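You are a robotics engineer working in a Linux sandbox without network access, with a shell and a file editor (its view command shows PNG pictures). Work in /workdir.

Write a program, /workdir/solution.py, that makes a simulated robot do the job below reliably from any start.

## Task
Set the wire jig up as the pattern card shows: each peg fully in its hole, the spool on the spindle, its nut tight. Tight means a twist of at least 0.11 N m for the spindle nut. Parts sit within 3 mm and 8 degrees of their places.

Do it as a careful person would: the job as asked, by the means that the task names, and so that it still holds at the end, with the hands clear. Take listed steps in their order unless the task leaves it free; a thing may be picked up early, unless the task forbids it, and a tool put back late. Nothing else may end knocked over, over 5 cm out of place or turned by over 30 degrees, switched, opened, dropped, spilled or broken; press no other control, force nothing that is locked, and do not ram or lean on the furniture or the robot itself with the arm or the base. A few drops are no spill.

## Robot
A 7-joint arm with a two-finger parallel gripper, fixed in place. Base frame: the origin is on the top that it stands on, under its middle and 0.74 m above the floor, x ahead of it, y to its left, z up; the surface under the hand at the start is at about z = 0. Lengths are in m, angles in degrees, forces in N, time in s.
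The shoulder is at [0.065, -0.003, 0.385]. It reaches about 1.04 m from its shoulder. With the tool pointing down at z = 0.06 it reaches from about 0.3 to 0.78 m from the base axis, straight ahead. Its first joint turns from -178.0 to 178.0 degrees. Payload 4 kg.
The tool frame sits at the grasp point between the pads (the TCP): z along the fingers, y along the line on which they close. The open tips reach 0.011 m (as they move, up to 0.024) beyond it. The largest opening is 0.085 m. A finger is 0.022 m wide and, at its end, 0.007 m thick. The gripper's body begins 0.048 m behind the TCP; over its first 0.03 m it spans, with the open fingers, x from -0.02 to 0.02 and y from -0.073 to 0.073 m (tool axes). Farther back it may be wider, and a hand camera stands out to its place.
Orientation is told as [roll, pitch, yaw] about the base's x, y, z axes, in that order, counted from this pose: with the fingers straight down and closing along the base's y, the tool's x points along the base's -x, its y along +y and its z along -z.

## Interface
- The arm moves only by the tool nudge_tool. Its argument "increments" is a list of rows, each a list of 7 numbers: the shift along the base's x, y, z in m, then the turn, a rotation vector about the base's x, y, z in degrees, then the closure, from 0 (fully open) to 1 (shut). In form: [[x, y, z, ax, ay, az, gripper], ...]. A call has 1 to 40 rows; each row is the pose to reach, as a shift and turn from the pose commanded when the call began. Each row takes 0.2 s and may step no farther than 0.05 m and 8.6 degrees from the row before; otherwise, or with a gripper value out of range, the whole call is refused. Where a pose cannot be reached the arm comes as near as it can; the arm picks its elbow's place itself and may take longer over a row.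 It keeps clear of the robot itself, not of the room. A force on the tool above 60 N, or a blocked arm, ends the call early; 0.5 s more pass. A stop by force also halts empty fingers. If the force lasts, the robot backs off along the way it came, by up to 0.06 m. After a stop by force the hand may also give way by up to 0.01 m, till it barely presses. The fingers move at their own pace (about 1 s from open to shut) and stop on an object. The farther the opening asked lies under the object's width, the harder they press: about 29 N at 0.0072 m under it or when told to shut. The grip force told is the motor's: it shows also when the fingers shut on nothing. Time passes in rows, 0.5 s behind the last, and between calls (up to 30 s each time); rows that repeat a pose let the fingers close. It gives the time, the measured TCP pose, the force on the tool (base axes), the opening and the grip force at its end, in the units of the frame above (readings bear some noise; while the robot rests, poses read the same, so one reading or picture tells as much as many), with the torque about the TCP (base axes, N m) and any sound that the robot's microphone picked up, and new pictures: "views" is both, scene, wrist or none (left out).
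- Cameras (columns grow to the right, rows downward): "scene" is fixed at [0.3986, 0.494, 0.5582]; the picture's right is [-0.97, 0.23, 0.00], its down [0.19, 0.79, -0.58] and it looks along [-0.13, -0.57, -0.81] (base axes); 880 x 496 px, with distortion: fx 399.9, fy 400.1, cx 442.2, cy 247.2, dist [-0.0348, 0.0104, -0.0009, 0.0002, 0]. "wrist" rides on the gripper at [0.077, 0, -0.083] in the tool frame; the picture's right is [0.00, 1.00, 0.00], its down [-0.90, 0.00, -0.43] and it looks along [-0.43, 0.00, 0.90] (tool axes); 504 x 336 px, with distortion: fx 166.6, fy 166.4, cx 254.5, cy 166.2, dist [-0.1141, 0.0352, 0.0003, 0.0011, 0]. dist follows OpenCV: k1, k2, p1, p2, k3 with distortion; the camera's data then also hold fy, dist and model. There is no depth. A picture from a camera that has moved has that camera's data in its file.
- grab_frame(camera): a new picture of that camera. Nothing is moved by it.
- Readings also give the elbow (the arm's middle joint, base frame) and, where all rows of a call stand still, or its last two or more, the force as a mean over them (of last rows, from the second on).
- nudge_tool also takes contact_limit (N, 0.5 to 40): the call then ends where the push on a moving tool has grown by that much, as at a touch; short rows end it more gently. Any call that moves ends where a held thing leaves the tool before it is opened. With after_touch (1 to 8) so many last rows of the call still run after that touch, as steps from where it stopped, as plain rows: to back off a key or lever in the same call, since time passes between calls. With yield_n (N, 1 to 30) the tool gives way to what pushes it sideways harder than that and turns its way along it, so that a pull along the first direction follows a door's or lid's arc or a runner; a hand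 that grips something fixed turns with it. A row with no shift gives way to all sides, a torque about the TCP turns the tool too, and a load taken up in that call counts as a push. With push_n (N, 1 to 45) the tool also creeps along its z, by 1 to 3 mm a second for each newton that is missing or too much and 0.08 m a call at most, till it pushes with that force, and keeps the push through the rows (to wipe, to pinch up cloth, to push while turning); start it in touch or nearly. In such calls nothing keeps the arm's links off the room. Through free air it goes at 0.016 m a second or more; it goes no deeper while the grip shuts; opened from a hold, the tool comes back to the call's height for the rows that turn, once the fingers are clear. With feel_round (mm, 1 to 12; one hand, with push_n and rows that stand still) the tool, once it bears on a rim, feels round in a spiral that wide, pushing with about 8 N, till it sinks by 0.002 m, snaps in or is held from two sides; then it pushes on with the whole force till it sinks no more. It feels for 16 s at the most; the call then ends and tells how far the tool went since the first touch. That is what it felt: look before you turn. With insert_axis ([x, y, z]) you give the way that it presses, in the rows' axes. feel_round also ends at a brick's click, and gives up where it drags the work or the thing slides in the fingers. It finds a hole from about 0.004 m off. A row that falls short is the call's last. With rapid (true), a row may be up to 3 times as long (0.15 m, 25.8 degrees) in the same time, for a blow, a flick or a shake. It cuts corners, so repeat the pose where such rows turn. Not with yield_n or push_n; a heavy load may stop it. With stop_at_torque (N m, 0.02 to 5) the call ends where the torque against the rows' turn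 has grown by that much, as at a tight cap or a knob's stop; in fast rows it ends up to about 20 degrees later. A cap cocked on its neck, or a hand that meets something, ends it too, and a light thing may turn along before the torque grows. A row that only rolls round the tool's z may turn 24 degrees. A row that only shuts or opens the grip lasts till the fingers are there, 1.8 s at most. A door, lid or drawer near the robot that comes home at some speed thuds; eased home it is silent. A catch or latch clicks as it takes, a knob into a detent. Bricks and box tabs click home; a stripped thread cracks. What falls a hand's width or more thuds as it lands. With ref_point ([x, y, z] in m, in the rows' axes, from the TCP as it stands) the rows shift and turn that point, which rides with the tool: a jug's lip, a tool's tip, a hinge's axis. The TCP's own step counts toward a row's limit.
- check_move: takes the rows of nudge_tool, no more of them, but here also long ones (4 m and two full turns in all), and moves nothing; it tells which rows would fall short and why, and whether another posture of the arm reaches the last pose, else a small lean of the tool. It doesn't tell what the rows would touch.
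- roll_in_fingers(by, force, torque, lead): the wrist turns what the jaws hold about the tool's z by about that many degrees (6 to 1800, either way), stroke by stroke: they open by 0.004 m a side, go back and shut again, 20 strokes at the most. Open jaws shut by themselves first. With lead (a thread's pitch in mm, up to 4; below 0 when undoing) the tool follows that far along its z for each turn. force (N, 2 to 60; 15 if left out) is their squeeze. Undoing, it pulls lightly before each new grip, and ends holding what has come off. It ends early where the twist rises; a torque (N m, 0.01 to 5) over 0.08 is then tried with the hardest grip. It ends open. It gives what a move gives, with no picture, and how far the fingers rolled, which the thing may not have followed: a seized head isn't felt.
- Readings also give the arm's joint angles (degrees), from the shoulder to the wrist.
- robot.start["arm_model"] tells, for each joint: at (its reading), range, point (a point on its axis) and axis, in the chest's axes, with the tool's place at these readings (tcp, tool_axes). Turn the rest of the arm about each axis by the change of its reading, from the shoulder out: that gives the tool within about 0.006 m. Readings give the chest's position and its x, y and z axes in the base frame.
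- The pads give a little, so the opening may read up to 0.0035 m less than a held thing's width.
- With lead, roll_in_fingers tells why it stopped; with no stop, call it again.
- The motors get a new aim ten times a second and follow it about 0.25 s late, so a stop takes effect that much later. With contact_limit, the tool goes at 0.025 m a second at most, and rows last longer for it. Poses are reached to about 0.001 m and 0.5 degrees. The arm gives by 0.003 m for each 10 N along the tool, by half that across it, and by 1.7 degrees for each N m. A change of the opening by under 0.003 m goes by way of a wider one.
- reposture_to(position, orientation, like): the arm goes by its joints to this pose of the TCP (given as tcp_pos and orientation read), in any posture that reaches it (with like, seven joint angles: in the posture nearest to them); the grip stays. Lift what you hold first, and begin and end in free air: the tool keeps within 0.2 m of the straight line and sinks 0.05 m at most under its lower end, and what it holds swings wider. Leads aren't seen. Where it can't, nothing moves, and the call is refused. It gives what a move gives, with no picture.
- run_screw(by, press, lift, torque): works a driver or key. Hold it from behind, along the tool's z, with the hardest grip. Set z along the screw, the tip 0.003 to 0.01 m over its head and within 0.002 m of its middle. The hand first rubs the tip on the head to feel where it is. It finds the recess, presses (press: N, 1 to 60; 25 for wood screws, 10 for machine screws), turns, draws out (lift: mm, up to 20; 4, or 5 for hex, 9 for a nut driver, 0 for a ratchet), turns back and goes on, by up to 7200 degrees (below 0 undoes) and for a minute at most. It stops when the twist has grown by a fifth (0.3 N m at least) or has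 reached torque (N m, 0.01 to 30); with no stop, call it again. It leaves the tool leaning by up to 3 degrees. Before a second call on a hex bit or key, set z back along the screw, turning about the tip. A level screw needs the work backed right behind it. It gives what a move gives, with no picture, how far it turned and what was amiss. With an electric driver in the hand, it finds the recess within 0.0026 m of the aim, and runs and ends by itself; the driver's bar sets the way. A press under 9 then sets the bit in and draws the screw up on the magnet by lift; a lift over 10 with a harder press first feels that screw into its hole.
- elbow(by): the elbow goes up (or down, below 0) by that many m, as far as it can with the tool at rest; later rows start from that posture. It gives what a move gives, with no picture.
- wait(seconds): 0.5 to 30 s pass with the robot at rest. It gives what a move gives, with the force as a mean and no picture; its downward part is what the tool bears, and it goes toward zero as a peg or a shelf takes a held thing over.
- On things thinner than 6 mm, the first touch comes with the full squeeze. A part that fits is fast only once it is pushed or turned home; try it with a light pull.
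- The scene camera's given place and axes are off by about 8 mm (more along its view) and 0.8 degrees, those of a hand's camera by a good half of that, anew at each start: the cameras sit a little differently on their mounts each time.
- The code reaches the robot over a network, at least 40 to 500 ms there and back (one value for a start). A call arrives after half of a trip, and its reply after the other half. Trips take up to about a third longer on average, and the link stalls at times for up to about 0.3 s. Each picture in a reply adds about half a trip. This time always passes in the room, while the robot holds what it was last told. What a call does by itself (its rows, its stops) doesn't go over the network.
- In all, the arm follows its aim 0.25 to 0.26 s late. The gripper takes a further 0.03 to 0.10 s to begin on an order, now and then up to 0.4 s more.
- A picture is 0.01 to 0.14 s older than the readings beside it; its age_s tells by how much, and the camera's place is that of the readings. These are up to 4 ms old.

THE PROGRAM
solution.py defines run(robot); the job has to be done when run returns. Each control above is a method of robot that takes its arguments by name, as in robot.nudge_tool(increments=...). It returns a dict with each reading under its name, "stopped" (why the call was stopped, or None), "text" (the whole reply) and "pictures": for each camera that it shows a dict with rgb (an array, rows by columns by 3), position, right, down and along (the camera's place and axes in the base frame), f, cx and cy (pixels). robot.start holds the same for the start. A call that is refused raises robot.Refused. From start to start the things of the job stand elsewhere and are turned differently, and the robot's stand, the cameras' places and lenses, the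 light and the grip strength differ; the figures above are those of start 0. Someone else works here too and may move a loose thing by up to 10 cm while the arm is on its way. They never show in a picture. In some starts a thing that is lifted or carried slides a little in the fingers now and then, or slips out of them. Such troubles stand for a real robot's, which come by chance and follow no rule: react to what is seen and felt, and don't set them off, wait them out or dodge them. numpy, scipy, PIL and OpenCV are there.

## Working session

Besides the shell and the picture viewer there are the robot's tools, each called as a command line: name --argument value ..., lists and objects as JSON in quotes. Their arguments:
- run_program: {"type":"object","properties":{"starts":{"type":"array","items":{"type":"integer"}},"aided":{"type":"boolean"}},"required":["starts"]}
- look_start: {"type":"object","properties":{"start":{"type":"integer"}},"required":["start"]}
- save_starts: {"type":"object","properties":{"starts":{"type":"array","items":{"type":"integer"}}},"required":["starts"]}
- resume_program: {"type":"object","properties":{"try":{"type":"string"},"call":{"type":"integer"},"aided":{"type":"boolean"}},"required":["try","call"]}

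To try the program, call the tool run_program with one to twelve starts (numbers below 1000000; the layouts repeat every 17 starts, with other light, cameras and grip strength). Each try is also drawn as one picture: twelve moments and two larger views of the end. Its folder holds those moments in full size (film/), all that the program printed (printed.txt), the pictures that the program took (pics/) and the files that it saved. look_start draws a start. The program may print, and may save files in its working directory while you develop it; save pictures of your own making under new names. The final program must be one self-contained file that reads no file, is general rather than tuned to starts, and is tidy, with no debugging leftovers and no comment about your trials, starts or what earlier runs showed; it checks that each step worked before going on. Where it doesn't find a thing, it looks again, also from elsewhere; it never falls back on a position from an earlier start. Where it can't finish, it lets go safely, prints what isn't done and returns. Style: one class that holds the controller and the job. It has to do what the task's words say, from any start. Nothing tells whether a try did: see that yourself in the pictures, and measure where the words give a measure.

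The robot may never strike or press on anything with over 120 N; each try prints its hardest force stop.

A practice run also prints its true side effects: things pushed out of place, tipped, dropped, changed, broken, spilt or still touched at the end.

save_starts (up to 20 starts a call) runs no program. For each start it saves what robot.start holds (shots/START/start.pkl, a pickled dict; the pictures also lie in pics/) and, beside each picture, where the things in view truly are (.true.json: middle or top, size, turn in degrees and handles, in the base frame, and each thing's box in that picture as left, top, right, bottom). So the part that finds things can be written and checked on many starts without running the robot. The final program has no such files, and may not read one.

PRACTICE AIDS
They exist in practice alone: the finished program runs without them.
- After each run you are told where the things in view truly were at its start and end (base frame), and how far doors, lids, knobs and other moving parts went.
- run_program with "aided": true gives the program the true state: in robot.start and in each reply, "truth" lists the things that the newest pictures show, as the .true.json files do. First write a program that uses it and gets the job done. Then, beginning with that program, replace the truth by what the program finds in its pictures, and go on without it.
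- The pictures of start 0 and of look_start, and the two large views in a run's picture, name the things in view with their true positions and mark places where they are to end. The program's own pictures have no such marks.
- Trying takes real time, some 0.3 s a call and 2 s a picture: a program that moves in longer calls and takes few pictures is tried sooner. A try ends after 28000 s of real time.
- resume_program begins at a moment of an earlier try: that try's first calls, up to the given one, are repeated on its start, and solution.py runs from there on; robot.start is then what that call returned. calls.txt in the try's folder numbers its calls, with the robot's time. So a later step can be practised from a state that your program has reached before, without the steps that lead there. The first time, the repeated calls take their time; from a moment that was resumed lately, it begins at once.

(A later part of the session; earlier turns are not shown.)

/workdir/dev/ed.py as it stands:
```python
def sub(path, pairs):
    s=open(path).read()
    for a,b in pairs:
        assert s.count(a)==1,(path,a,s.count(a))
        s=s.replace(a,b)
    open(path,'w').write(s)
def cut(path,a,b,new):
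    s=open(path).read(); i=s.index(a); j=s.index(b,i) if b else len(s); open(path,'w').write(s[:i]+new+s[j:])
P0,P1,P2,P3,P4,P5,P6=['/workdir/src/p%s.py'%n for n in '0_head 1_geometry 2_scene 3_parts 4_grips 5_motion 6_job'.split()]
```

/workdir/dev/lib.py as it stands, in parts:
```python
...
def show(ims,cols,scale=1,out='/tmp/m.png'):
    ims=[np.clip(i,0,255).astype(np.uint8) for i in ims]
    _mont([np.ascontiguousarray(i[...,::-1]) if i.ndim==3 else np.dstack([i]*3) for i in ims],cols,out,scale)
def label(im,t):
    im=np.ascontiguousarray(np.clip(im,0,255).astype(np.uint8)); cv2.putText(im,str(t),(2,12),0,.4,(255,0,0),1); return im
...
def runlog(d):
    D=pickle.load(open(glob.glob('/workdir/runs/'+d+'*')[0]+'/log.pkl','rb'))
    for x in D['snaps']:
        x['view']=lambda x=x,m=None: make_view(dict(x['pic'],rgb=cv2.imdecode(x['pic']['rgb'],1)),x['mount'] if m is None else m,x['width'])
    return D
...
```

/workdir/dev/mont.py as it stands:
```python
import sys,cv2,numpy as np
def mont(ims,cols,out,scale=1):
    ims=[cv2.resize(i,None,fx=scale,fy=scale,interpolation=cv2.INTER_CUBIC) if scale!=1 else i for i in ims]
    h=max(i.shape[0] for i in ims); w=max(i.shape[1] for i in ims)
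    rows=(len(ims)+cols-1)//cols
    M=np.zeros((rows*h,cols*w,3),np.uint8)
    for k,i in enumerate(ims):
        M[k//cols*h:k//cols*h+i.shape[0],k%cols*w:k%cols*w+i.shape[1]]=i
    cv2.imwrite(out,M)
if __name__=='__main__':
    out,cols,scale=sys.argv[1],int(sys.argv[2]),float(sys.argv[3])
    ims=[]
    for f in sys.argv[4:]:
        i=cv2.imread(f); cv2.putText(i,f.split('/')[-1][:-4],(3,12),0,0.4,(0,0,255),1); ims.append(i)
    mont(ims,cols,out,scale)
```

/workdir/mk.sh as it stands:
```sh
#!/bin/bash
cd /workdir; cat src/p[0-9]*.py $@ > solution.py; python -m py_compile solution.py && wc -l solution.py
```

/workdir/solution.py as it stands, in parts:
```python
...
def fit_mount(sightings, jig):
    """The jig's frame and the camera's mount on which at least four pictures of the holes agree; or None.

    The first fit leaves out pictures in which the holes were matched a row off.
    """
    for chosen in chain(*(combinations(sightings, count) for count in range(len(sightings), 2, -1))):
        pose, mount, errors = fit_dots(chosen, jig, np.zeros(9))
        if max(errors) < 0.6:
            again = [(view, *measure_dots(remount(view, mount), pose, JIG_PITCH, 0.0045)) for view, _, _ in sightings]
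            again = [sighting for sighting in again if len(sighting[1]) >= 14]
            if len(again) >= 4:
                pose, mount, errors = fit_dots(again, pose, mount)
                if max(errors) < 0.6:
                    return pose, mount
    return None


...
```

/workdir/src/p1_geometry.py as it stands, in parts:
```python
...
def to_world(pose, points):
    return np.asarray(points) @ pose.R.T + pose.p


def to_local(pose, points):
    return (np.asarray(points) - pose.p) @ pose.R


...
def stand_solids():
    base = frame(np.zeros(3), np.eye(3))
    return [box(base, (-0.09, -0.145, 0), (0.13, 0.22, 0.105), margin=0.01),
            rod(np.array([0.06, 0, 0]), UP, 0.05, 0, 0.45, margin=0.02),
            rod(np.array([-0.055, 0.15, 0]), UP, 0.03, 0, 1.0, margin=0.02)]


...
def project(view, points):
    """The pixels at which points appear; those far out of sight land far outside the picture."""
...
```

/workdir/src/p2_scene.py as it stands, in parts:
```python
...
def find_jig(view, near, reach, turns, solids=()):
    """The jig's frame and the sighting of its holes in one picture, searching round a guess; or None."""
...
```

```bash
cd /workdir && sed -n 1,22p runs/027_start229/log.txt | cut -c1-200; echo ...; sed -n 196,219p runs/027_start229/log.txt | cut -c1-220; echo ...; sed -n 263,272p runs/027_start229/log.txt | cut -c1-220; cat > /tmp/a.py <<'E'
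exec(open('/workdir/dev/lib.py').read())
D=runlog('027_start228'); X=[x for x in D['snaps'] if x['stack'][-1:]==['calibrate']]
print(len(X)); ims=[]
for i,x in enumerate(X):
    v=x['view'](); f=find_jig(v,x['jig'],.02,[0],stand_solids()[:1]); e=f and to_local(D['jig'],f[0].p)*1e3
    if not f or np.abs(e).max()>12: print(i,f and (e.round(),len(f[1][1])),(to_local(D['jig'],x['jig'].p)*1e3).round()); ims.append(label(v.rgb,i))
show(ims,2,1)
E
python /tmp/a.py
```

```text
 > find_fixtures @0/0
  > unwind -90.0000 @0/1
     * reposture_to {} [436.8 -51.  380.1] F [0.5, 0.3, -0.5] q [ -6.  12.   2.  98.  -0.  70. -89.] None
  < unwind True  4s
  > search_jig . @11/7
  < search_jig None [380.  -10.3  27.5] [ 1.  -3.2 -4.6] 1s
  > read_pattern @11/8
   read_card 9
     * elbow {'by': 0.3} [ 486.2 -217.   243.1] F [0.7, 0.8, -0.3] q [  12.   35.   17.  114.   58.   42. -140.] None ('out of reach, approached as far as the arm can', 'row 1')
     * elbow {'by': 0.3} [ 440.2 -322.9  303.1] F [-0.4, -0.3, -0.5] q [-59.  24. -26. 101.  16.  43.  96.] None ('out of reach, approached as far as the arm can', 'row 1')
   read_card 9
   read_card 9
     * elbow {'by': 0.3} [ 427.8 -355.5  295.6] F [0.1, 0.3, -0.1] q [-65.  29. -20.  93.  -3.  50. 119.] None ('out of reach, approached as far as the arm can', 'row 1')
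   read_card 9
   read_card 9
  ! read_pattern the pattern card could not be read
 ! find_fixtures the pattern card could not be read
 > recover @49/38
 > find_fixtures @52/39
  > unwind 90.0000 @52/39
     * reposture_to {} [443.1 -59.6 380.2] F [-0.8, -0.3, -0.3] q [-11.  12.  -2.  97.   0.  70.  89.] None
  < unwind True  3s
...
 < inspect large former[555.4  45.7  14. ] 0.83 err [-0.5  0.2  0. ] tilt 90/90 9s
 > plan_pick large former[555.4  45.7  14. ] 0.36 large former in F3 @432/283
 < plan_pick large former[ 0.   0.  17.5] 0.00  1s
 > pick large former[555.4  45.7  14. ] 0.36 large former[ 0.   0.  17.5] 0.00 @432/284
    snap 89
    seen_at 0.75 large former
  > touch . 0.0080 @438/288
  < touch 0.0004 F [-0.3, -0.6, 0.5] 2s
 < pick None held [ 0.1  0.  17.8] pitch -50 w 0.0280 7s
 > insert large former in F3 @445/292
  > line_up large former in F3 @445/292
   > bring large former in F3 @445/292
      * elbow {'by': 0.3} [554.1  58.2  89.2] F [0.2, 0.4, 0.1] q [35. 62. 14. 83. 28. 58. 44.] None ('out of reach, approached as far as the arm can', 'row 1')
    > swing_to pose[339.7 -20.2  96.4][-45. -31. -52.] @448/294
    < swing_to False  0s
    > unwind -51.6898 @448/294
       * REFUSED reposture_to it found no way there; nothing moved
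       * reposture_to {} [421.5 -57.2 362.5] F [-0.3, -0.7, 0.2] q [ 12.  15.   7. 101.  17.  72.   4.] None
       * reposture_to {} [439.3 -56.  380.1] F [0.2, 0.1, 0.3] q [ -8.  12.   1.  98.  -0.  70. -51.] None
    < unwind True  8s
    > swing_to pose[339.7 -20.2  96.4][-45. -31. -52.] @460/301
    < swing_to False  0s
  < line_up False  9s
 < insert False  9s
...
   > bring large former in F3 @533/359
    > swing_to pose[339.2 -22.9  95.6][-44. -31. -51.] @533/359
    < swing_to False  0s
    > unwind -51.2549 @533/359
       * reposture_to {} [439.4 -56.3 380. ] F [-0.8, -0.4, -1.4] q [-11.  12.  -3.  98.   1.  70. -52.] None
    < unwind True  7s
    > swing_to pose[339.2 -22.9  95.6][-44. -31. -51.] @542/366
    < swing_to False  0s
  < line_up False  39s
 < insert False  39s
30Traceback (most recent call last):
  File "/tmp/a.py", line 7, in <module>
    show(ims,2,1)
    ~~~~^^^^^^^^^
  File "<string>", line 11, in show
  File "/workdir/dev/mont.py", line 4, in mont
    h=max(i.shape[0] for i in ims); w=max(i.shape[1] for i in ims)
ValueError: max() iterable argument is empty
```

View /tmp/m.png

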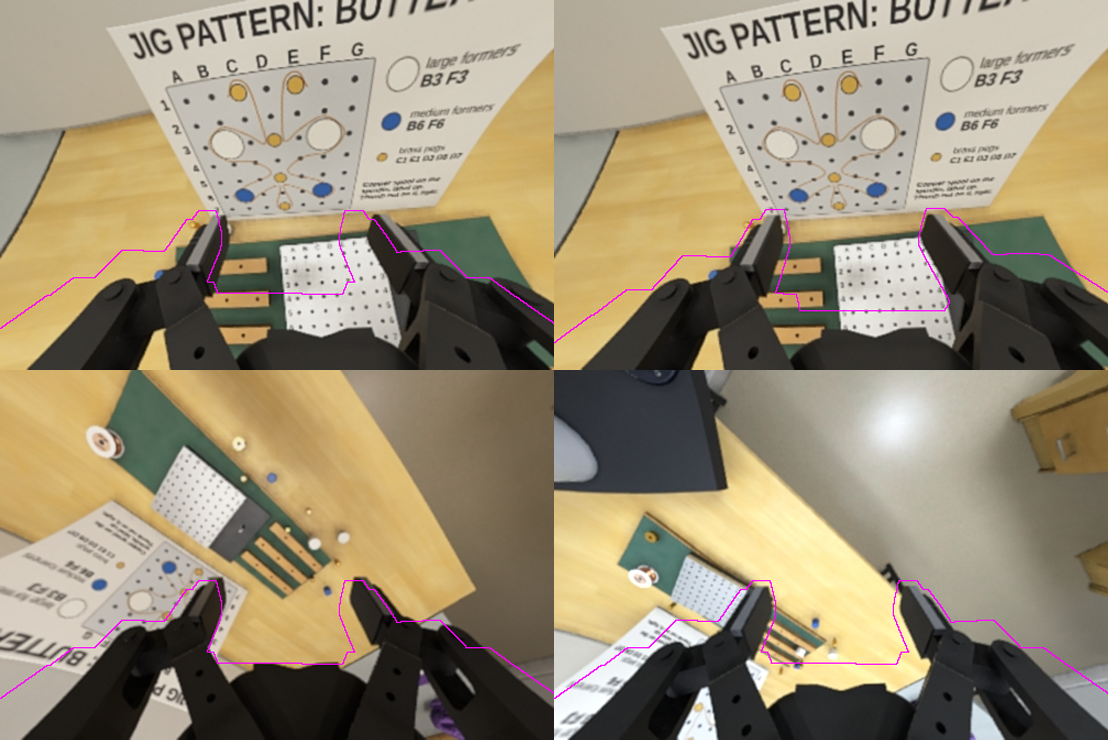

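```bash
cd /workdir && cat > /tmp/a.py <<'E'
exec(open('/workdir/dev/lib.py').read())
D=runlog('027_start228'); X=[x for x in D['snaps'] if x['stack'][-1:]==['calibrate']]
jig=[x for x in D['snaps'] if x['stack'][-1:]==['survey']][0]['jig']
ims=[]
for i,x in enumerate(X):
    v=x['view'](m=D['mount']); f=find_jig(v,jig,.02,[0],stand_solids()[:1]); pl,px=f[1][1:]
    e=np.median(np.linalg.norm(project(v,to_world(jig,pl))-px,axis=1))
    print(i,(to_local(jig,f[0].p)*1e3).round(1),len(pl),'%.2f'%e,x['pic']['age_s'],end=' | ')
    if e>.5: ims.append(label(v.rgb,i))
E
python /tmp/a.py; grep -n -B22 "fit_mount 6 None" runs/027_start228/log.txt | cut -c1-200
```

```text
0 [-0.3  0.1 -0.1] 49 0.38 0.106 | 1 [-0.2  0.1 -0.3] 49 0.28 0.098 | 2 [-0.3 -0.3 -0.2] 47 0.40 0.09 | 3 [-0.2 -0.2 -0.1] 48 0.21 0.115 | 4 [0.3 0.2 0.2] 49 0.43 0.091 | 5 [ 0.1  0.2 -0.1] 49 0.26 0.095 | 6 [ 0.   0.3 -0. ] 49 0.39 0.084 | 7 [ 0.3  0.2 -0. ] 49 0.41 0.11 | 8 [ 0.2 -0.1 -0.1] 48 0.27 0.11 | 9 [ 0.3  0.4 -0.1] 49 0.44 0.088 | 10 [ 0.2  0.1 -0.4] 48 0.21 0.088 | 11 [ 0.1  0.2 -0.3] 49 0.31 0.087 | 12 [ 0.2  0.3 -0. ] 46 0.30 0.109 | 13 [ 0.1  0.1 -0. ] 47 0.14 0.094 | 14 [-0.   0.5 -0.1] 49 0.36 0.097 | 15 [-0.1  0.3 -0.3] 47 0.38 0.095 | 16 [-0.2  0.1 -0. ] 48 0.19 0.091 | 17 [ 0.2 -0.2  0.2] 48 0.37 0.111 | 18 [-0.1  0.2  0.1] 47 0.27 0.111 | 19 [-0.1  0.1 -0.2] 49 0.22 0.094 | 20 [0.2 0.7 0. ] 49 0.81 0.086 | 21 [-0.3  0.1 -0.5] 49 0.31 0.098 | 22 [-0.2  0.  -0.2] 48 0.27 0.093 | 23 [-0.3  0.2 -0.3] 49 0.38 0.089 | 24 [-0.   0.1  0.2] 48 0.13 0.092 | 25 [ 0.  -0.1 -0.2] 49 0.13 0.105 | 26 [ 0.   0.1 -0. ] 49 0.15 0.107 | 27 [ 0.1  0.1 -0.1] 48 0.14 0.092 | 28 [-0.1 -0.2 -0.1] 49 0.22 0.116 | 29 [-0.   0.2  0.1] 49 0.16 0.083 | 36- ! find_fixtures the hand camera could not be calibrated
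37- > recover @124/79
38- > find_fixtures @128/80
39-  > unwind 90.0000 @128/80
40-     * reposture_to {} [588.5 153.8 379.6] F [-0.6, -0.2, 0.1] q [15. 35. -1. 63.  1. 82. 90.] None
41-  < unwind True  3s
42-  > search_jig . @138/86
43-  < search_jig None [610.3 239.   29.7] [-0.2  2.8 -5.7] 1s
44-  > read_pattern @138/87
45-   read_card 9
46-     * elbow {'by': 0.3} [534.9 310.7 237.1] F [-0.8, -0.1, 0.1] q [  0.  43. -16.  99. -54.  41. 128.] None ('out of reach, approached as far as the arm can', 'row 1')
47-   read_card 9
48-  < read_pattern .  8s
49-  > calibrate @153/95
50-     * elbow {'by': 0.3} [580.7 285.  104.6] F [0.2, 0.3, 0.0] q [ 33.  57.  10.  73. -10.  51. -79.] None ('out of reach, approached as far as the arm can', 'row 1')
51-     * elbow {'by': 0.3} [563.6 239.3 111.9] F [0.1, 0.3, 0.0] q [  2.  50. -15. 105. -57.  17. -15.] None ('out of reach, approached as far as the arm can', 'row 1')
52-     * elbow {'by': 0.3} [568.3 273.  105.2] F [-0.6, 0.3, -0.6] q [ 42.  77.  22.  35.  -4.  94. -35.] None ('out of reach, approached as far as the arm can', 'row 1')
53-   fit_mount 5 [-5.2  4.1 -1.7] 0.2s
54-   > search_jig @178/108
55-      * elbow {'by': 0.3} [583.9 297.4 113.3] F [-1.0, 0.2, -0.5] q [  57.   55.   24.   92.   20.   25. -174.] None ('out of reach, approached as far as the arm can', 'row 1')
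56-   < search_jig None [607.9 233.7  29.2] [-2.6 -2.5 -5.3] 3s
57-     * elbow {'by': 0.3} [591.1 300.1  96.7] F [-0.2, -0.2, 0.1] q [  57.   58.   25.   90.   17.   24. -172.] None ('out of reach, approached as far as the arm can', 'row 1')
58:   fit_mount 6 None 9.3s
```

```bash
cd /workdir && cat > /tmp/e.py <<'E'
exec(open('/workdir/dev/ed.py').read())
sub(P2,[('''                if max(errors) < 0.6:
                    return pose, mount''','''                if sorted(errors)[3] < 0.6:
                    return pose, mount''')])
E
python /tmp/e.py && ./mk.sh && python /tmp/r221.py | grep fit_mount; awk 'length>120' solution.py | wc -l; grep -c -i -E "truth|pickle|open\(|inject" solution.py; cp solution.py /tmp/final_v4.py
```

```text
1897 solution.py
fit_mount [0.478 0.144 0.034] [-11.705   2.686  10.356   0.122  -0.297   0.263  -0.003  -1.199  -1.109] 0.4082632064819336
0
0
```

run_program --starts '[238,239,240,241,245,246,248,250,251,252,253,254]'

```text
start 238: the program ran to its end; ended at 1019 s after 516 calls; force stops 0; side effects: none; picture: runs/029_start238/film.png
truly, at the start (base frame, m): wire jig middle [0.454, 0.12, 0.035], turned -135.0 degrees; large former middle [0.351, 0.217, 0.016], turned -10.0 degrees; large former middle [0.691, 0.192, 0.016], turned -115.0 degrees; medium former middle [0.465, 0.322, 0.016], turned 102.0 degrees; medium former middle [0.723, 0.33, 0.016], turned -92.0 degrees; brass peg middle [0.675, 0.319, 0.03], turned -6.0 degrees; brass peg middle [0.419, 0.252, 0.016], turned -59.0 degrees; brass peg middle [0.742, 0.224, 0.016], turned 157.0 degrees; brass peg middle [0.555, 0.374, 0.016], turned 168.0 degrees; copper spool middle [0.23, 0.098, 0.011], turned -115.0 degrees; spindle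 nut middle [0.323, 0.152, 0.007], turned -47.0 degrees; jig parts board middle [0.478, 0.144, 0.013], turned -135.0 degrees
truly, at the end (base frame, m): wire jig middle [0.455, 0.12, 0.035], turned -135.0 degrees; large former middle [0.521, 0.157, 0.039], turned -20.0 degrees; large former middle [0.464, 0.101, 0.039], turned 14.0 degrees; medium former middle [0.478, 0.2, 0.039], turned 86.0 degrees; medium former middle [0.422, 0.143, 0.039], turned -92.0 degrees; brass peg middle [0.465, 0.158, 0.039], turned 136.0 degrees; brass peg middle [0.507, 0.087, 0.039], turned 2.0 degrees; brass peg middle [0.535, 0.116, 0.039], turned -75.0 degrees; brass peg middle [0.436, 0.185, 0.039], turned 172.0 degrees; brass peg middle [0.493, 0.129, 0.039], turned 108.0 degrees; copper spool middle [0.412, 0.048, 0.033], turned -70.0 degrees; spindle nut middle [0.411, 0.048, 0.053], turned -56.0 degrees; jig parts board middle [0.478, 0.144, 0.013], turned -135.0 degrees; jig pattern card middle [0.635, -0.016, 0.133], turned -137.0 degrees
Setback: the fingers met something beside the brass peg.
Setback: the fingers met something beside the brass peg.
Setback: the fingers met something beside the brass peg.
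Setback: the fingers met something beside the brass peg.
The jig is set up as the card shows.

start 239: the program ran to its end; ended at 820 s after 441 calls; force stops 0; side effects: none; picture: runs/029_start239/film.png
truly, at the start (base frame, m): wire jig middle [0.482, 0.113, 0.035], turned 49.0 degrees; large former middle [0.557, 0.355, 0.028], turned 68.0 degrees; large former middle [0.547, 0.426, 0.016], turned -170.0 degrees; medium former middle [0.709, 0.407, 0.016], turned -135.0 degrees; medium former middle [0.412, 0.257, 0.016], turned 18.0 degrees; brass peg middle [0.619, 0.424, 0.016], turned 120.0 degrees; brass peg middle [0.484, 0.339, 0.016], turned -124.0 degrees; brass peg middle [0.413, 0.199, 0.028], turned -137.0 degrees; brass peg middle [0.523, 0.291, 0.028], turned -127.0 degrees; brass peg middle [0.66, 0.359, 0.028], turned -137.0 degrees; copper spool middle [0.334, -0.09, 0.023], turned 49.0 degrees; spindle nut middle [0.344, 0.189, 0.007], turned 136.0 degrees; jig parts board middle [0.478, 0.144, 0.013], turned -135.0 degrees; jig pattern card middle [0.66, -0.041, 0.133], turned -130.0 degrees
truly, at the end (base frame, m): wire jig middle [0.482, 0.114, 0.035], turned 49.0 degrees; large former middle [0.471, 0.132, 0.039], turned 70.0 degrees; large former middle [0.418, 0.072, 0.039], turned 163.0 degrees; medium former middle [0.516, 0.092, 0.039], turned -162.0 degrees; medium former middle [0.463, 0.033, 0.039], turned -8.0 degrees; brass peg middle [0.428, 0.143, 0.039], turned 107.0 degrees; brass peg middle [0.444, 0.102, 0.039], turned -151.0 degrees; brass peg middle [0.505, 0.049, 0.039], turned -163.0 degrees; brass peg middle [0.475, 0.076, 0.039], turned -153.0 degrees; brass peg middle [0.402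, 0.113, 0.039], turned -149.0 degrees; copper spool middle [0.52, 0.189, 0.033], turned 2.0 degrees; spindle nut middle [0.521, 0.188, 0.053], turned 146.0 degrees; jig parts board middle [0.478, 0.145, 0.013], turned -135.0 degrees; jig pattern card middle [0.66, -0.041, 0.133], turned -130.0 degrees
The jig is set up as the card shows.

start 240: the program ran to its end; ended at 965 s after 488 calls; force stops 0; side effects: none; picture: runs/029_start240/film.png
truly, at the start (base frame, m): wire jig middle [0.402, 0.102, 0.035], turned 53.0 degrees; large former middle [0.597, 0.303, 0.026], turned 93.0 degrees; large former middle [0.621, 0.4, 0.016], turned 38.0 degrees; medium former middle [0.484, 0.351, 0.016], turned 44.0 degrees; medium former middle [0.697, 0.274, 0.013], turned 75.0 degrees; brass peg middle [0.663, 0.298, 0.028], turned 135.0 degrees; brass peg middle [0.55, 0.041, 0.006], turned 54.0 degrees; brass peg middle [0.433, -0.057, 0.016], turned 166.0 degrees; brass peg middle [0.723, 0.219, 0.016], turned 30.0 degrees; brass peg middle [0.569, 0.406, 0.016], turned -154.0 degrees; copper spool middle [0.333, -0.09, 0.023], turned -162.0 degrees; spindle nut middle [0.225, -0.021, 0.019], turned -150.0 degrees; jig pattern card middle [0.667, -0.046, 0.133], turned -135.0 degrees; jig parts board middle [0.443, 0.109, 0.013], turned -135.0 degrees
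truly, at the end (base frame, m): wire jig middle [0.402, 0.102, 0.035], turned 53.0 degrees; large former middle [0.39, 0.119, 0.039], turned 80.0 degrees; large former middle [0.342, 0.055, 0.039], turned 18.0 degrees; medium former middle [0.39, 0.019, 0.039], turned 7.0 degrees; medium former middle [0.438, 0.083, 0.039], turned -134.0 degrees; brass peg middle [0.366, 0.087, 0.039], turned 128.0 degrees; brass peg middle [0.43, 0.038, 0.039], turned 38.0 degrees; brass peg middle [0.346, 0.127, 0.039], turned -155.0 degrees; brass peg middle [0.322, 0.094, 0.039], turned 23.0 degrees; brass peg middle [0.398, 0.063, 0.039], turned -176.0 degrees; copper spool middle [0.435, 0.178, 0.033], turned -139.0 degrees; spindle nut middle [0.435, 0.179, 0.053], turned -107.0 degrees; jig parts board middle [0.443, 0.109, 0.013], turned -135.0 degrees; jig pattern card middle [0.667, -0.046, 0.133], turned -135.0 degrees
The jig is set up as the card shows.

start 241: the program ran to its end; ended at 1118 s after 471 calls; force stops 0; side effects: none; picture: runs/029_start241/film.png
truly, at the start (base frame, m): wire jig middle [0.444, 0.194, 0.032], turned -79.0 degrees; large former middle [0.663, 0.198, 0.016], turned 51.0 degrees; large former middle [0.679, -0.054, 0.016], turned -79.0 degrees; medium former middle [0.564, 0.014, 0.028], turned -93.0 degrees; medium former middle [0.784, -0.079, 0.016], turned -158.0 degrees; brass peg middle [0.792, -0.045, 0.016], turned 32.0 degrees; brass peg middle [0.828, 0.131, 0.016], turned 27.0 degrees; brass peg middle [0.514, -0.029, 0.028], turned 176.0 degrees; brass peg middle [0.614, 0.153, 0.028], turned 158.0 degrees; brass peg middle [0.653, 0.157, 0.028], turned 85.0 degrees; copper spool middle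 [0.275, 0.189, 0.011], turned -155.0 degrees; spindle nut middle [0.215, 0.068, 0.019], turned -111.0 degrees; jig parts board middle [0.49, 0.064, 0.013], turned -180.0 degrees
truly, at the end (base frame, m): wire jig middle [0.443, 0.196, 0.032], turned -79.0 degrees; large former middle [0.464, 0.194, 0.036], turned 62.0 degrees; large former middle [0.449, 0.272, 0.03], turned -81.0 degrees; medium former middle [0.405, 0.182, 0.037], turned -66.0 degrees; medium former middle [0.39, 0.26, 0.031], turned -117.0 degrees; brass peg middle [0.492, 0.26, 0.031], turned 75.0 degrees; brass peg middle [0.5, 0.221, 0.034], turned 37.0 degrees; brass peg middle [0.378, 0.218, 0.034], turned -142.0 degrees; brass peg middle [0.417, 0.225, 0.034], turned 169.0 degrees; brass peg middle [0.457, 0.233, 0.033], turned 81.0 degrees; copper spool middle [0.478, 0.12, 0.036], turned -171.0 degrees; spindle nut middle [0.478, 0.121, 0.056], turned -114.0 degrees; jig parts board middle [0.49, 0.064, 0.013], turned -180.0 degrees; jig pattern card middle [0.47, -0.211, 0.133], turned 178.0 degrees
The jig is set up as the card shows.

start 245: the program ran to its end; ended at 951 s after 471 calls; force stops 0; side effects: none; picture: runs/029_start245/film.png
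truly, at the start (base frame, m): wire jig middle [0.643, 0.236, 0.035], turned 0.0 degrees; large former middle [0.508, 0.1, 0.016], turned -31.0 degrees; large former middle [0.415, 0.118, 0.016], turned 126.0 degrees; medium former middle [0.354, 0.325, 0.028], turned 0.0 degrees; medium former middle [0.488, 0.199, 0.03], turned 65.0 degrees; brass peg middle [0.37, 0.117, 0.006], turned 15.0 degrees; brass peg middle [0.335, 0.371, 0.016], turned 156.0 degrees; brass peg middle [0.368, 0.096, 0.016], turned 121.0 degrees; brass peg middle [0.328, 0.107, 0.016], turned 4.0 degrees; brass peg middle [0.721, 0.105, 0.016], turned -111.0 degrees; copper spool middle [0.868, 0.202, 0.023], turned -56.0 degrees; spindle nut middle [0.569, 0.109, 0.007], turned 171.0 degrees; jig parts board middle [0.61, 0.236, 0.013], turned 0.0 degrees; jig pattern card middle [0.609, 0.478, 0.133], turned -9.0 degrees
truly, at the end (base frame, m): wire jig middle [0.644, 0.236, 0.035], turned 0.0 degrees; large former middle [0.571, 0.256, 0.039], turned -14.0 degrees; large former middle [0.651, 0.256, 0.039], turned 171.0 degrees; medium former middle [0.651, 0.196, 0.039], turned -30.0 degrees; medium former middle [0.571, 0.196, 0.039], turned 65.0 degrees; brass peg middle [0.611, 0.176, 0.039], turned -148.0 degrees; brass peg middle [0.611, 0.256, 0.039], turned 156.0 degrees; brass peg middle [0.591, 0.296, 0.039], turned 176.0 degrees; brass peg middle [0.611, 0.216, 0.039], turned 4.0 degrees; brass peg middle [0.631, 0.295, 0.039], turned -96.0 degrees; copper spool middle [0.726, 0.256, 0.033], turned -57.0 degrees; spindle nut middle [0.726, 0.256, 0.053], turned -167.0 degrees; jig parts board middle [0.61, 0.236, 0.013], turned 0.0 degrees; jig pattern card middle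 [0.609, 0.478, 0.133], turned -9.0 degrees
The jig is set up as the card shows.

start 246: the program ran to its end; ended at 1171 s after 632 calls; force stops 0; side effects: none; picture: runs/029_start246/film.png
truly, at the start (base frame, m): wire jig middle [0.347, -0.017, 0.033], turned -163.0 degrees; large former middle [0.514, 0.014, 0.016], turned -75.0 degrees; large former middle [0.783, -0.206, 0.016], turned -58.0 degrees; medium former middle [0.42, -0.188, 0.028], turned -138.0 degrees; medium former middle [0.689, -0.229, 0.028], turned 109.0 degrees; brass peg middle [0.749, -0.255, 0.016], turned 89.0 degrees; brass peg middle [0.618, -0.25, 0.006], turned 63.0 degrees; brass peg middle [0.69, -0.161, 0.021], turned 148.0 degrees; brass peg middle [0.57, -0.15, 0.03], turned -52.0 degrees; brass peg middle [0.511, -0.246, 0.016], turned -64.0 degrees; copper spool middle [0.314, -0.2, 0.023], turned 75.0 degrees; spindle nut middle [0.195, -0.253, 0.012], turned -4.0 degrees; jig parts board middle [0.44, -0.136, 0.013], turned -180.0 degrees
truly, at the end (base frame, m): wire jig middle [0.347, -0.016, 0.033], turned -163.0 degrees; large former middle [0.423, -0.012, 0.036], turned -72.0 degrees; large former middle [0.347, -0.036, 0.038], turned 94.0 degrees; medium former middle [0.329, 0.021, 0.033], turned 163.0 degrees; medium former middle [0.405, 0.044, 0.031], turned 141.0 degrees; brass peg middle [0.373, 0.014, 0.034], turned 122.0 degrees; brass peg middle [0.416, -0.056, 0.04], turned -2.0 degrees; brass peg middle [0.378, -0.068, 0.041], turned 69.0 degrees; brass peg middle [0.361, 0.052, 0.03], turned 8.0 degrees; brass peg middle [0.385, -0.025, 0.037], turned 14.0 degrees; copper spool middle [0.275, -0.059, 0.035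], turned -162.0 degrees; spindle nut middle [0.275, -0.057, 0.054], turned -172.0 degrees; jig parts board middle [0.44, -0.137, 0.013], turned -180.0 degrees; jig pattern card middle [0.417, -0.373, 0.133], turned -178.0 degrees
The jig is set up as the card shows.

start 248: the program ran to its end; ended at 1399 s after 735 calls; force stops 0; side effects: none; picture: runs/029_start248/film.png
truly, at the start (base frame, m): wire jig middle [0.384, 0.191, 0.035], turned -135.0 degrees; large former middle [0.704, 0.346, 0.016], turned -81.0 degrees; large former middle [0.424, 0.449, 0.016], turned -91.0 degrees; medium former middle [0.661, 0.462, 0.016], turned 96.0 degrees; medium former middle [0.4, 0.388, 0.016], turned 5.0 degrees; brass peg middle [0.592, 0.438, 0.028], turned 20.0 degrees; brass peg middle [0.55, 0.405, 0.028], turned 138.0 degrees; brass peg middle [0.555, 0.496, 0.016], turned -142.0 degrees; brass peg middle [0.64, 0.295, 0.016], turned -36.0 degrees; brass peg middle [0.596, 0.49, 0.016], turned -76.0 degrees; copper spool middle [0.225, 0.225, 0.011], turned 16.0 degrees; spindle nut middle [0.204, -0.033, 0.007], turned 20.0 degrees; jig parts board middle [0.407, 0.215, 0.013], turned -135.0 degrees; jig pattern card middle [0.585, -0.001, 0.133], turned -136.0 degrees
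truly, at the end (base frame, m): wire jig middle [0.383, 0.191, 0.035], turned -135.0 degrees; large former middle [0.393, 0.172, 0.039], turned -52.0 degrees; large former middle [0.45, 0.229, 0.039], turned -178.0 degrees; medium former middle [0.35, 0.215, 0.039], turned 99.0 degrees; medium former middle [0.407, 0.272, 0.039], turned -10.0 degrees; brass peg middle [0.463, 0.186, 0.039], turned -11.0 degrees; brass peg middle [0.435, 0.159, 0.039], turned -14.0 degrees; brass peg middle [0.365, 0.257, 0.039], turned -142.0 degrees; brass peg middle [0.421, 0.2, 0.039], turned -80.0 degrees; brass peg middle [0.393, 0.229, 0.039], turned -91.0 degrees; copper spool middle [0.339, 0.119, 0.033], turned -19.0 degrees; spindle nut middle [0.34, 0.119, 0.053], turned 53.0 degrees; jig parts board middle [0.407, 0.215, 0.013], turned -135.0 degrees; jig pattern card middle [0.585, -0.001, 0.133], turned -136.0 degrees
Setback: the brass peg left the fingers.
Setback: the spool left the fingers.
The jig is set up as the card shows.

start 250: the program ran to its end; ended at 951 s after 561 calls; force stops 0; side effects: none; picture: runs/029_start250/film.png
truly, at the start (base frame, m): wire jig middle [0.644, 0.236, 0.035], turned 0.0 degrees; large former middle [0.278, 0.249, 0.016], turned 7.0 degrees; large former middle [0.334, 0.142, 0.028], turned 96.0 degrees; medium former middle [0.317, 0.362, 0.016], turned -126.0 degrees; medium former middle [0.544, 0.347, 0.016], turned 90.0 degrees; brass peg middle [0.529, 0.098, 0.016], turned -151.0 degrees; brass peg middle [0.483, 0.117, 0.006], turned -160.0 degrees; brass peg middle [0.395, 0.108, 0.016], turned 151.0 degrees; brass peg middle [0.474, 0.258, 0.028], turned 178.0 degrees; brass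 peg middle [0.398, 0.321, 0.028], turned 125.0 degrees; copper spool middle [0.838, 0.092, 0.011], turned 46.0 degrees; spindle nut middle [0.65, 0.096, 0.007], turned 132.0 degrees; jig parts board middle [0.61, 0.236, 0.013], turned 0.0 degrees
truly, at the end (base frame, m): wire jig middle [0.644, 0.235, 0.035], turned 0.0 degrees; large former middle [0.57, 0.255, 0.039], turned -10.0 degrees; large former middle [0.65, 0.255, 0.039], turned 96.0 degrees; medium former middle [0.65, 0.195, 0.039], turned -157.0 degrees; medium former middle [0.57, 0.195, 0.039], turned 73.0 degrees; brass peg middle [0.61, 0.175, 0.039], turned -152.0 degrees; brass peg middle [0.59, 0.295, 0.039], turned -147.0 degrees; brass peg middle [0.61, 0.215, 0.039], turned 151.0 degrees; brass peg middle [0.63, 0.295, 0.039], turned 178.0 degrees; brass peg middle [0.61, 0.255, 0.039], turned 64.0 degrees; copper spool middle [0.725, 0.254, 0.033], turned 60.0 degrees; spindle nut middle [0.725, 0.255, 0.053], turned 146.0 degrees; jig parts board middle [0.61, 0.235, 0.013], turned 0.0 degrees; jig pattern card middle [0.59, 0.489, 0.133], turned 0.0 degrees
Setback: the fingers missed the nut.
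The jig is set up as the card shows.

start 251: the program ran to its end; ended at 1046 s after 490 calls; force stops 0; side effects: none; picture: runs/029_start251/film.png
truly, at the start (base frame, m): wire jig middle [0.419, 0.227, 0.035], turned -135.0 degrees; large former middle [0.617, 0.329, 0.03], turned -109.0 degrees; large former middle [0.534, 0.436, 0.03], turned 166.0 degrees; medium former middle [0.547, 0.388, 0.023], turned 85.0 degrees; medium former middle [0.729, 0.408, 0.016], turned 95.0 degrees; brass peg middle [0.534, 0.513, 0.006], turned 44.0 degrees; brass peg middle [0.352, 0.32, 0.016], turned -37.0 degrees; brass peg middle [0.587, 0.512, 0.028], turned -45.0 degrees; brass peg middle [0.402, 0.378, 0.016], turned 11.0 degrees; brass peg middle [0.703, 0.461, 0.016], turned 3.0 degrees; copper spool middle [0.301, -0.034, 0.02], turned 140.0 degrees; spindle nut middle [0.266, 0.112, 0.019], turned 55.0 degrees; jig parts board middle [0.443, 0.25, 0.013], turned -135.0 degrees; jig pattern card middle [0.638, 0.05, 0.133], turned -146.0 degrees
truly, at the end (base frame, m): wire jig middle [0.419, 0.227, 0.035], turned -135.0 degrees; large former middle [0.428, 0.208, 0.039], turned 164.0 degrees; large former middle [0.485, 0.265, 0.039], turned 150.0 degrees; medium former middle [0.443, 0.307, 0.039], turned 99.0 degrees; medium former middle [0.386, 0.251, 0.039], turned 95.0 degrees; brass peg middle [0.471, 0.194, 0.039], turned 44.0 degrees; brass peg middle [0.4, 0.293, 0.039], turned -37.0 degrees; brass peg middle [0.499, 0.222, 0.039], turned -60.0 degrees; brass peg middle [0.429, 0.264, 0.039], turned -3.0 degrees; brass peg middle [0.456, 0.237, 0.039], turned 1.0 degrees; copper spool middle [0.375, 0.155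, 0.033], turned 125.0 degrees; spindle nut middle [0.375, 0.155, 0.053], turned 60.0 degrees; jig parts board middle [0.443, 0.25, 0.013], turned -135.0 degrees; jig pattern card middle [0.638, 0.05, 0.133], turned -146.0 degrees
The jig is set up as the card shows.

start 252: the program ran to its end; ended at 1141 s after 525 calls; force stops 0; side effects: none; picture: runs/029_start252/film.png
truly, at the start (base frame, m): wire jig middle [0.392, 0.313, 0.035], turned 123.0 degrees; large former middle [0.639, 0.393, 0.016], turned -33.0 degrees; large former middle [0.707, 0.095, 0.016], turned 174.0 degrees; medium former middle [0.563, 0.35, 0.016], turned 166.0 degrees; medium former middle [0.731, 0.342, 0.016], turned 83.0 degrees; brass peg middle [0.701, 0.355, 0.016], turned -173.0 degrees; brass peg middle [0.759, 0.198, 0.006], turned 82.0 degrees; brass peg middle [0.52, 0.134, 0.028], turned -178.0 degrees; brass peg middle [0.694, 0.3, 0.028], turned 160.0 degrees; brass peg middle [0.771, 0.249, 0.016], turned -9.0 degrees; copper spool middle [0.176, 0.304, 0.023], turned 102.0 degrees; spindle nut middle [0.171, 0.238, 0.019], turned 133.0 degrees; jig pattern card middle [0.393, -0.051, 0.133], turned 178.0 degrees; jig parts board middle [0.44, 0.214, 0.013], turned 180.0 degrees
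truly, at the end (base frame, m): wire jig middle [0.391, 0.313, 0.035], turned 123.0 degrees; large former middle [0.414, 0.241, 0.039], turned 82.0 degrees; large former middle [0.371, 0.308, 0.039], turned -153.0 degrees; medium former middle [0.464, 0.273, 0.039], turned 170.0 degrees; medium former middle [0.421, 0.341, 0.038], turned 100.0 degrees; brass peg middle [0.426, 0.296, 0.039], turned -170.0 degrees; brass peg middle [0.348, 0.269, 0.039], turned 60.0 degrees; brass peg middle [0.37, 0.235, 0.039], turned -160.0 degrees; brass peg middle [0.46, 0.318, 0.039], turned 178.0 degrees; brass peg middle [0.393, 0.274, 0.039], turned 25.0 degrees; copper spool middle [0.33, 0.37, 0.033], turned 45.0 degrees; spindle nut middle [0.33, 0.371, 0.053], turned 129.0 degrees; jig parts board middle [0.44, 0.214, 0.013], turned -180.0 degrees; jig pattern card middle [0.393, -0.051, 0.133], turned 178.0 degrees
The jig is set up as the card shows.

start 253: the program ran to its end; ended at 888 s after 458 calls; force stops 0; side effects: none; picture: runs/029_start253/film.png
truly, at the start (base frame, m): wire jig middle [0.378, 0.173, 0.035], turned 128.0 degrees; large former middle [0.748, 0.348, 0.016], turned 174.0 degrees; large former middle [0.704, 0.381, 0.016], turned -166.0 degrees; medium former middle [0.646, 0.433, 0.016], turned -117.0 degrees; medium former middle [0.679, 0.126, 0.016], turned 165.0 degrees; brass peg middle [0.524, 0.354, 0.016], turned -112.0 degrees; brass peg middle [0.588, 0.228, 0.028], turned -19.0 degrees; brass peg middle [0.47, 0.291, 0.016], turned -1.0 degrees; brass peg middle [0.582, 0.195, 0.03], turned -53.0 degrees; brass peg middle [0.435, 0.282, 0.016], turned 81.0 degrees; copper spool middle [0.271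, -0.101, 0.011], turned -72.0 degrees; spindle nut middle [0.568, 0.115, 0.019], turned -15.0 degrees
truly, at the end (base frame, m): wire jig middle [0.377, 0.173, 0.035], turned 128.0 degrees; large former middle [0.357, 0.166, 0.039], turned -178.0 degrees; large former middle [0.406, 0.103, 0.039], turned -173.0 degrees; medium former middle [0.453, 0.139, 0.039], turned -137.0 degrees; medium former middle [0.404, 0.202, 0.039], turned -123.0 degrees; brass peg middle [0.362, 0.094, 0.039], turned -149.0 degrees; brass peg middle [0.445, 0.183, 0.039], turned -9.0 degrees; brass peg middle [0.338, 0.125, 0.039], turned -38.0 degrees; brass peg middle [0.413, 0.158, 0.039], turned -46.0 degrees; brass peg middle [0.382, 0.134, 0.039], turned 44.0 degrees; copper spool middle [0.31, 0.225, 0.033], turned -3.0 degrees; spindle nut middle [0.311, 0.225, 0.053], turned 13.0 degrees; jig parts board middle [0.478, 0.144, 0.013], turned -135.0 degrees; jig pattern card middle [0.65, -0.071, 0.133], turned -134.0 degrees
The jig is set up as the card shows.

start 254: the program ran to its end; ended at 1031 s after 514 calls; force stops 0; side effects: none; picture: runs/029_start254/film.png
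truly, at the start (base frame, m): wire jig middle [0.644, 0.236, 0.035], turned 0.0 degrees; large former middle [0.438, 0.101, 0.014], turned -180.0 degrees; large former middle [0.338, 0.324, 0.028], turned 0.0 degrees; medium former middle [0.5, 0.086, 0.016], turned 154.0 degrees; medium former middle [0.294, 0.166, 0.016], turned -150.0 degrees; brass peg middle [0.295, 0.239, 0.006], turned -88.0 degrees; brass peg middle [0.303, 0.352, 0.016], turned -27.0 degrees; brass peg middle [0.404, 0.259, 0.028], turned -71.0 degrees; brass peg middle [0.256, 0.241, 0.016], turned 152.0 degrees; brass peg middle [0.586, 0.099, 0.016], turned -99.0 degrees; copper spool middle [0.874, 0.342, 0.02], turned 97.0 degrees; spindle nut middle [0.77, 0.086, 0.007], turned 42.0 degrees; jig pattern card middle [0.578, 0.483, 0.133], turned 8.0 degrees; jig parts board middle [0.61, 0.236, 0.013], turned 0.0 degrees
truly, at the end (base frame, m): wire jig middle [0.644, 0.236, 0.035], turned 0.0 degrees; large former middle [0.57, 0.256, 0.039], turned 146.0 degrees; large former middle [0.65, 0.256, 0.039], turned -30.0 degrees; medium former middle [0.65, 0.196, 0.039], turned 169.0 degrees; medium former middle [0.57, 0.196, 0.039], turned -165.0 degrees; brass peg middle [0.61, 0.176, 0.039], turned -87.0 degrees; brass peg middle [0.61, 0.256, 0.039], turned -13.0 degrees; brass peg middle [0.631, 0.296, 0.039], turned -87.0 degrees; brass peg middle [0.61, 0.216, 0.039], turned 121.0 degrees; brass peg middle [0.59, 0.296, 0.039], turned -100.0 degrees; copper spool middle [0.725, 0.256, 0.033], turned 22.0 degrees; spindle nut middle [0.725, 0.255, 0.053], turned 64.0 degrees; jig parts board middle [0.61, 0.236, 0.013], turned 0.0 degrees; jig pattern card middle [0.578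, 0.483, 0.133], turned 8.0 degrees
The jig is set up as the card shows.
```

```bash
cd /workdir && ls runs/029_start238 runs/029_start238/film; ls runs/029_start238/pics | wc -l; cat runs/029_start238/printed.txt; ls runs/029_start238/pics | tail -4; awk '{printf "%s%s ", $1, substr($4,1,1)}' runs/029_start238/calls.txt | fold -w 220
```

```text
runs/029_start238:
calls.txt
film
film.png
pics
printed.txt
solution.py

runs/029_start238/film:
00_0s.png
01_45s.png
02_86s.png
03_123s.png
04_177s.png
05_251s.png
06_315s.png
07_439s.png
08_606s.png
09_755s.png
10_884s.png
11_1019s.png
202
Setback: the fingers met something beside the brass peg.
Setback: the fingers met something beside the brass peg.
Setback: the fingers met something beside the brass peg.
Setback: the fingers met something beside the brass peg.
The jig is set up as the card shows.
555_wrist.json
555_wrist.png
558_wrist.json
558_wrist.png
1n 2n 3n 4r 5n 6g 7n 8g 9n 10g 11e 12n 13g 14e 15n 16g 17e 18n 19g 20e 21n 22r 23n 24g 25n 26g 27n 28g 29n 30e 31n 32g 33n 34g 35e 36n 37g 38n 39g 40n 41g 42n 43g 44n 45g 46n 47g 48n 49g 50n 51g 52n 53n 54g 55n 56g 57n 5
8g 59n 60n 61g 62n 63n 64n 65n 66g 67n 68n 69n 70n 71n 72n 73n 74n 75n 76n 77g 78n 79g 80n 81g 82n 83n 84g 85n 86n 87n 88n 89g 90n 91n 92n 93n 94n 95n 96n 97n 98n 99n 100g 101n 102g 103n 104n 105g 106n 107e 108n 109g 110
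n 111n 112n 113e 114n 115n 116n 117n 118n 119n 120e 121n 122g 123n 124g 125n 126g 127n 128e 129n 130g 131n 132n 133n 134e 135n 136g 137n 138n 139n 140n 141n 142e 143n 144n 145n 146n 147n 148g 149e 150n 151g 152n 153g 154
n 155n 156g 157n 158n 159n 160n 161g 162n 163n 164n 165n 166n 167n 168n 169n 170n 171n 172g 173n 174g 175n 176g 177n 178n 179g 180n 181n 182n 183n 184g 185n 186n 187n 188n 189n 190n 191n 192n 193n 194n 195g 196n 197g 198
n 199g 200n 201n 202g 203n 204n 205n 206n 207e 208n 209g 210n 211g 212n 213g 214n 215n 216g 217n 218n 219n 220e 221n 222g 223n 224n 225n 226n 227n 228n 229n 230n 231n 232n 233g 234n 235g 236n 237g 238n 239n 240g 241n 242
n 243n 244n 245g 246n 247n 248n 249n 250n 251n 252n 253n 254n 255n 256g 257n 258g 259n 260g 261n 262n 263g 264n 265n 266n 267n 268g 269n 270n 271n 272n 273n 274n 275n 276n 277n 278n 279g 280n 281g 282n 283g 284n 285n 286
g 287n 288n 289n 290n 291n 292g 293n 294g 295n 296g 297n 298n 299g 300n 301n 302n 303n 304n 305g 306n 307g 308n 309g 310n 311n 312g 313n 314n 315n 316n 317n 318g 319n 320g 321n 322g 323n 324n 325g 326n 327n 328n 329n 330
g 331e 332n 333g 334n 335n 336n 337n 338n 339n 340n 341r 342n 343n 344n 345n 346n 347g 348n 349g 350e 351n 352g 353n 354e 355n 356g 357n 358n 359n 360n 361g 362n 363n 364n 365n 366n 367n 368n 369n 370n 371n 372n 373g 374
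n 375g 376n 377g 378n 379n 380g 381n 382n 383n 384n 385g 386n 387n 388n 389n 390n 391n 392n 393n 394n 395n 396n 397n 398n 399n 400n 401n 402n 403n 404n 405n 406n 407n 408n 409n 410n 411n 412n 413n 414n 415n 416n 417n 418
n 419n 420n 421n 422n 423n 424n 425n 426n 427n 428n 429n 430n 431n 432n 433n 434n 435n 436n 437n 438n 439n 440n 441n 442n 443n 444n 445n 446n 447n 448n 449n 450n 451n 452n 453n 454n 455n 456n 457n 458n 459n 460n 461n 462
n 463n 464n 465n 466n 467n 468n 469n 470n 471n 472n 473n 474n 475n 476n 477n 478n 479n 480n 481n 482n 483n 484n 485n 486n 487n 488n 489n 490n 491n 492n 493n 494n 495n 496g 497n 498g 499n 500g 501e 502n 503g 504n 505e 506
n 507n 508n 509n 510e 511n 512n 513n 514n 515n 516n 
```

View /workdir/runs/029_start238/film.png

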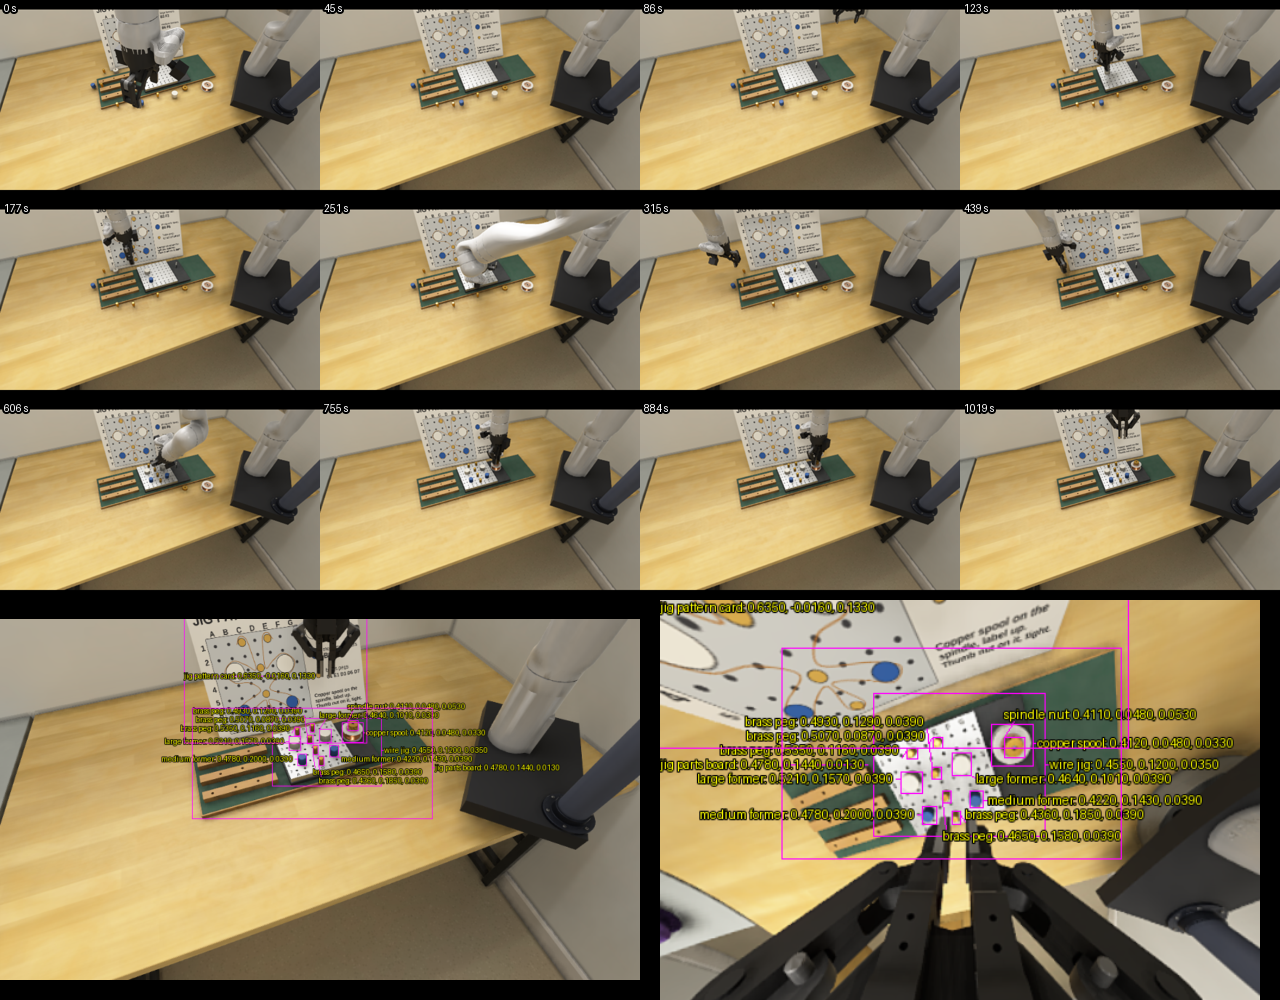

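```bash
cd /workdir && ./mk.sh dev/trace.py
```

```text
1975 solution.py
```

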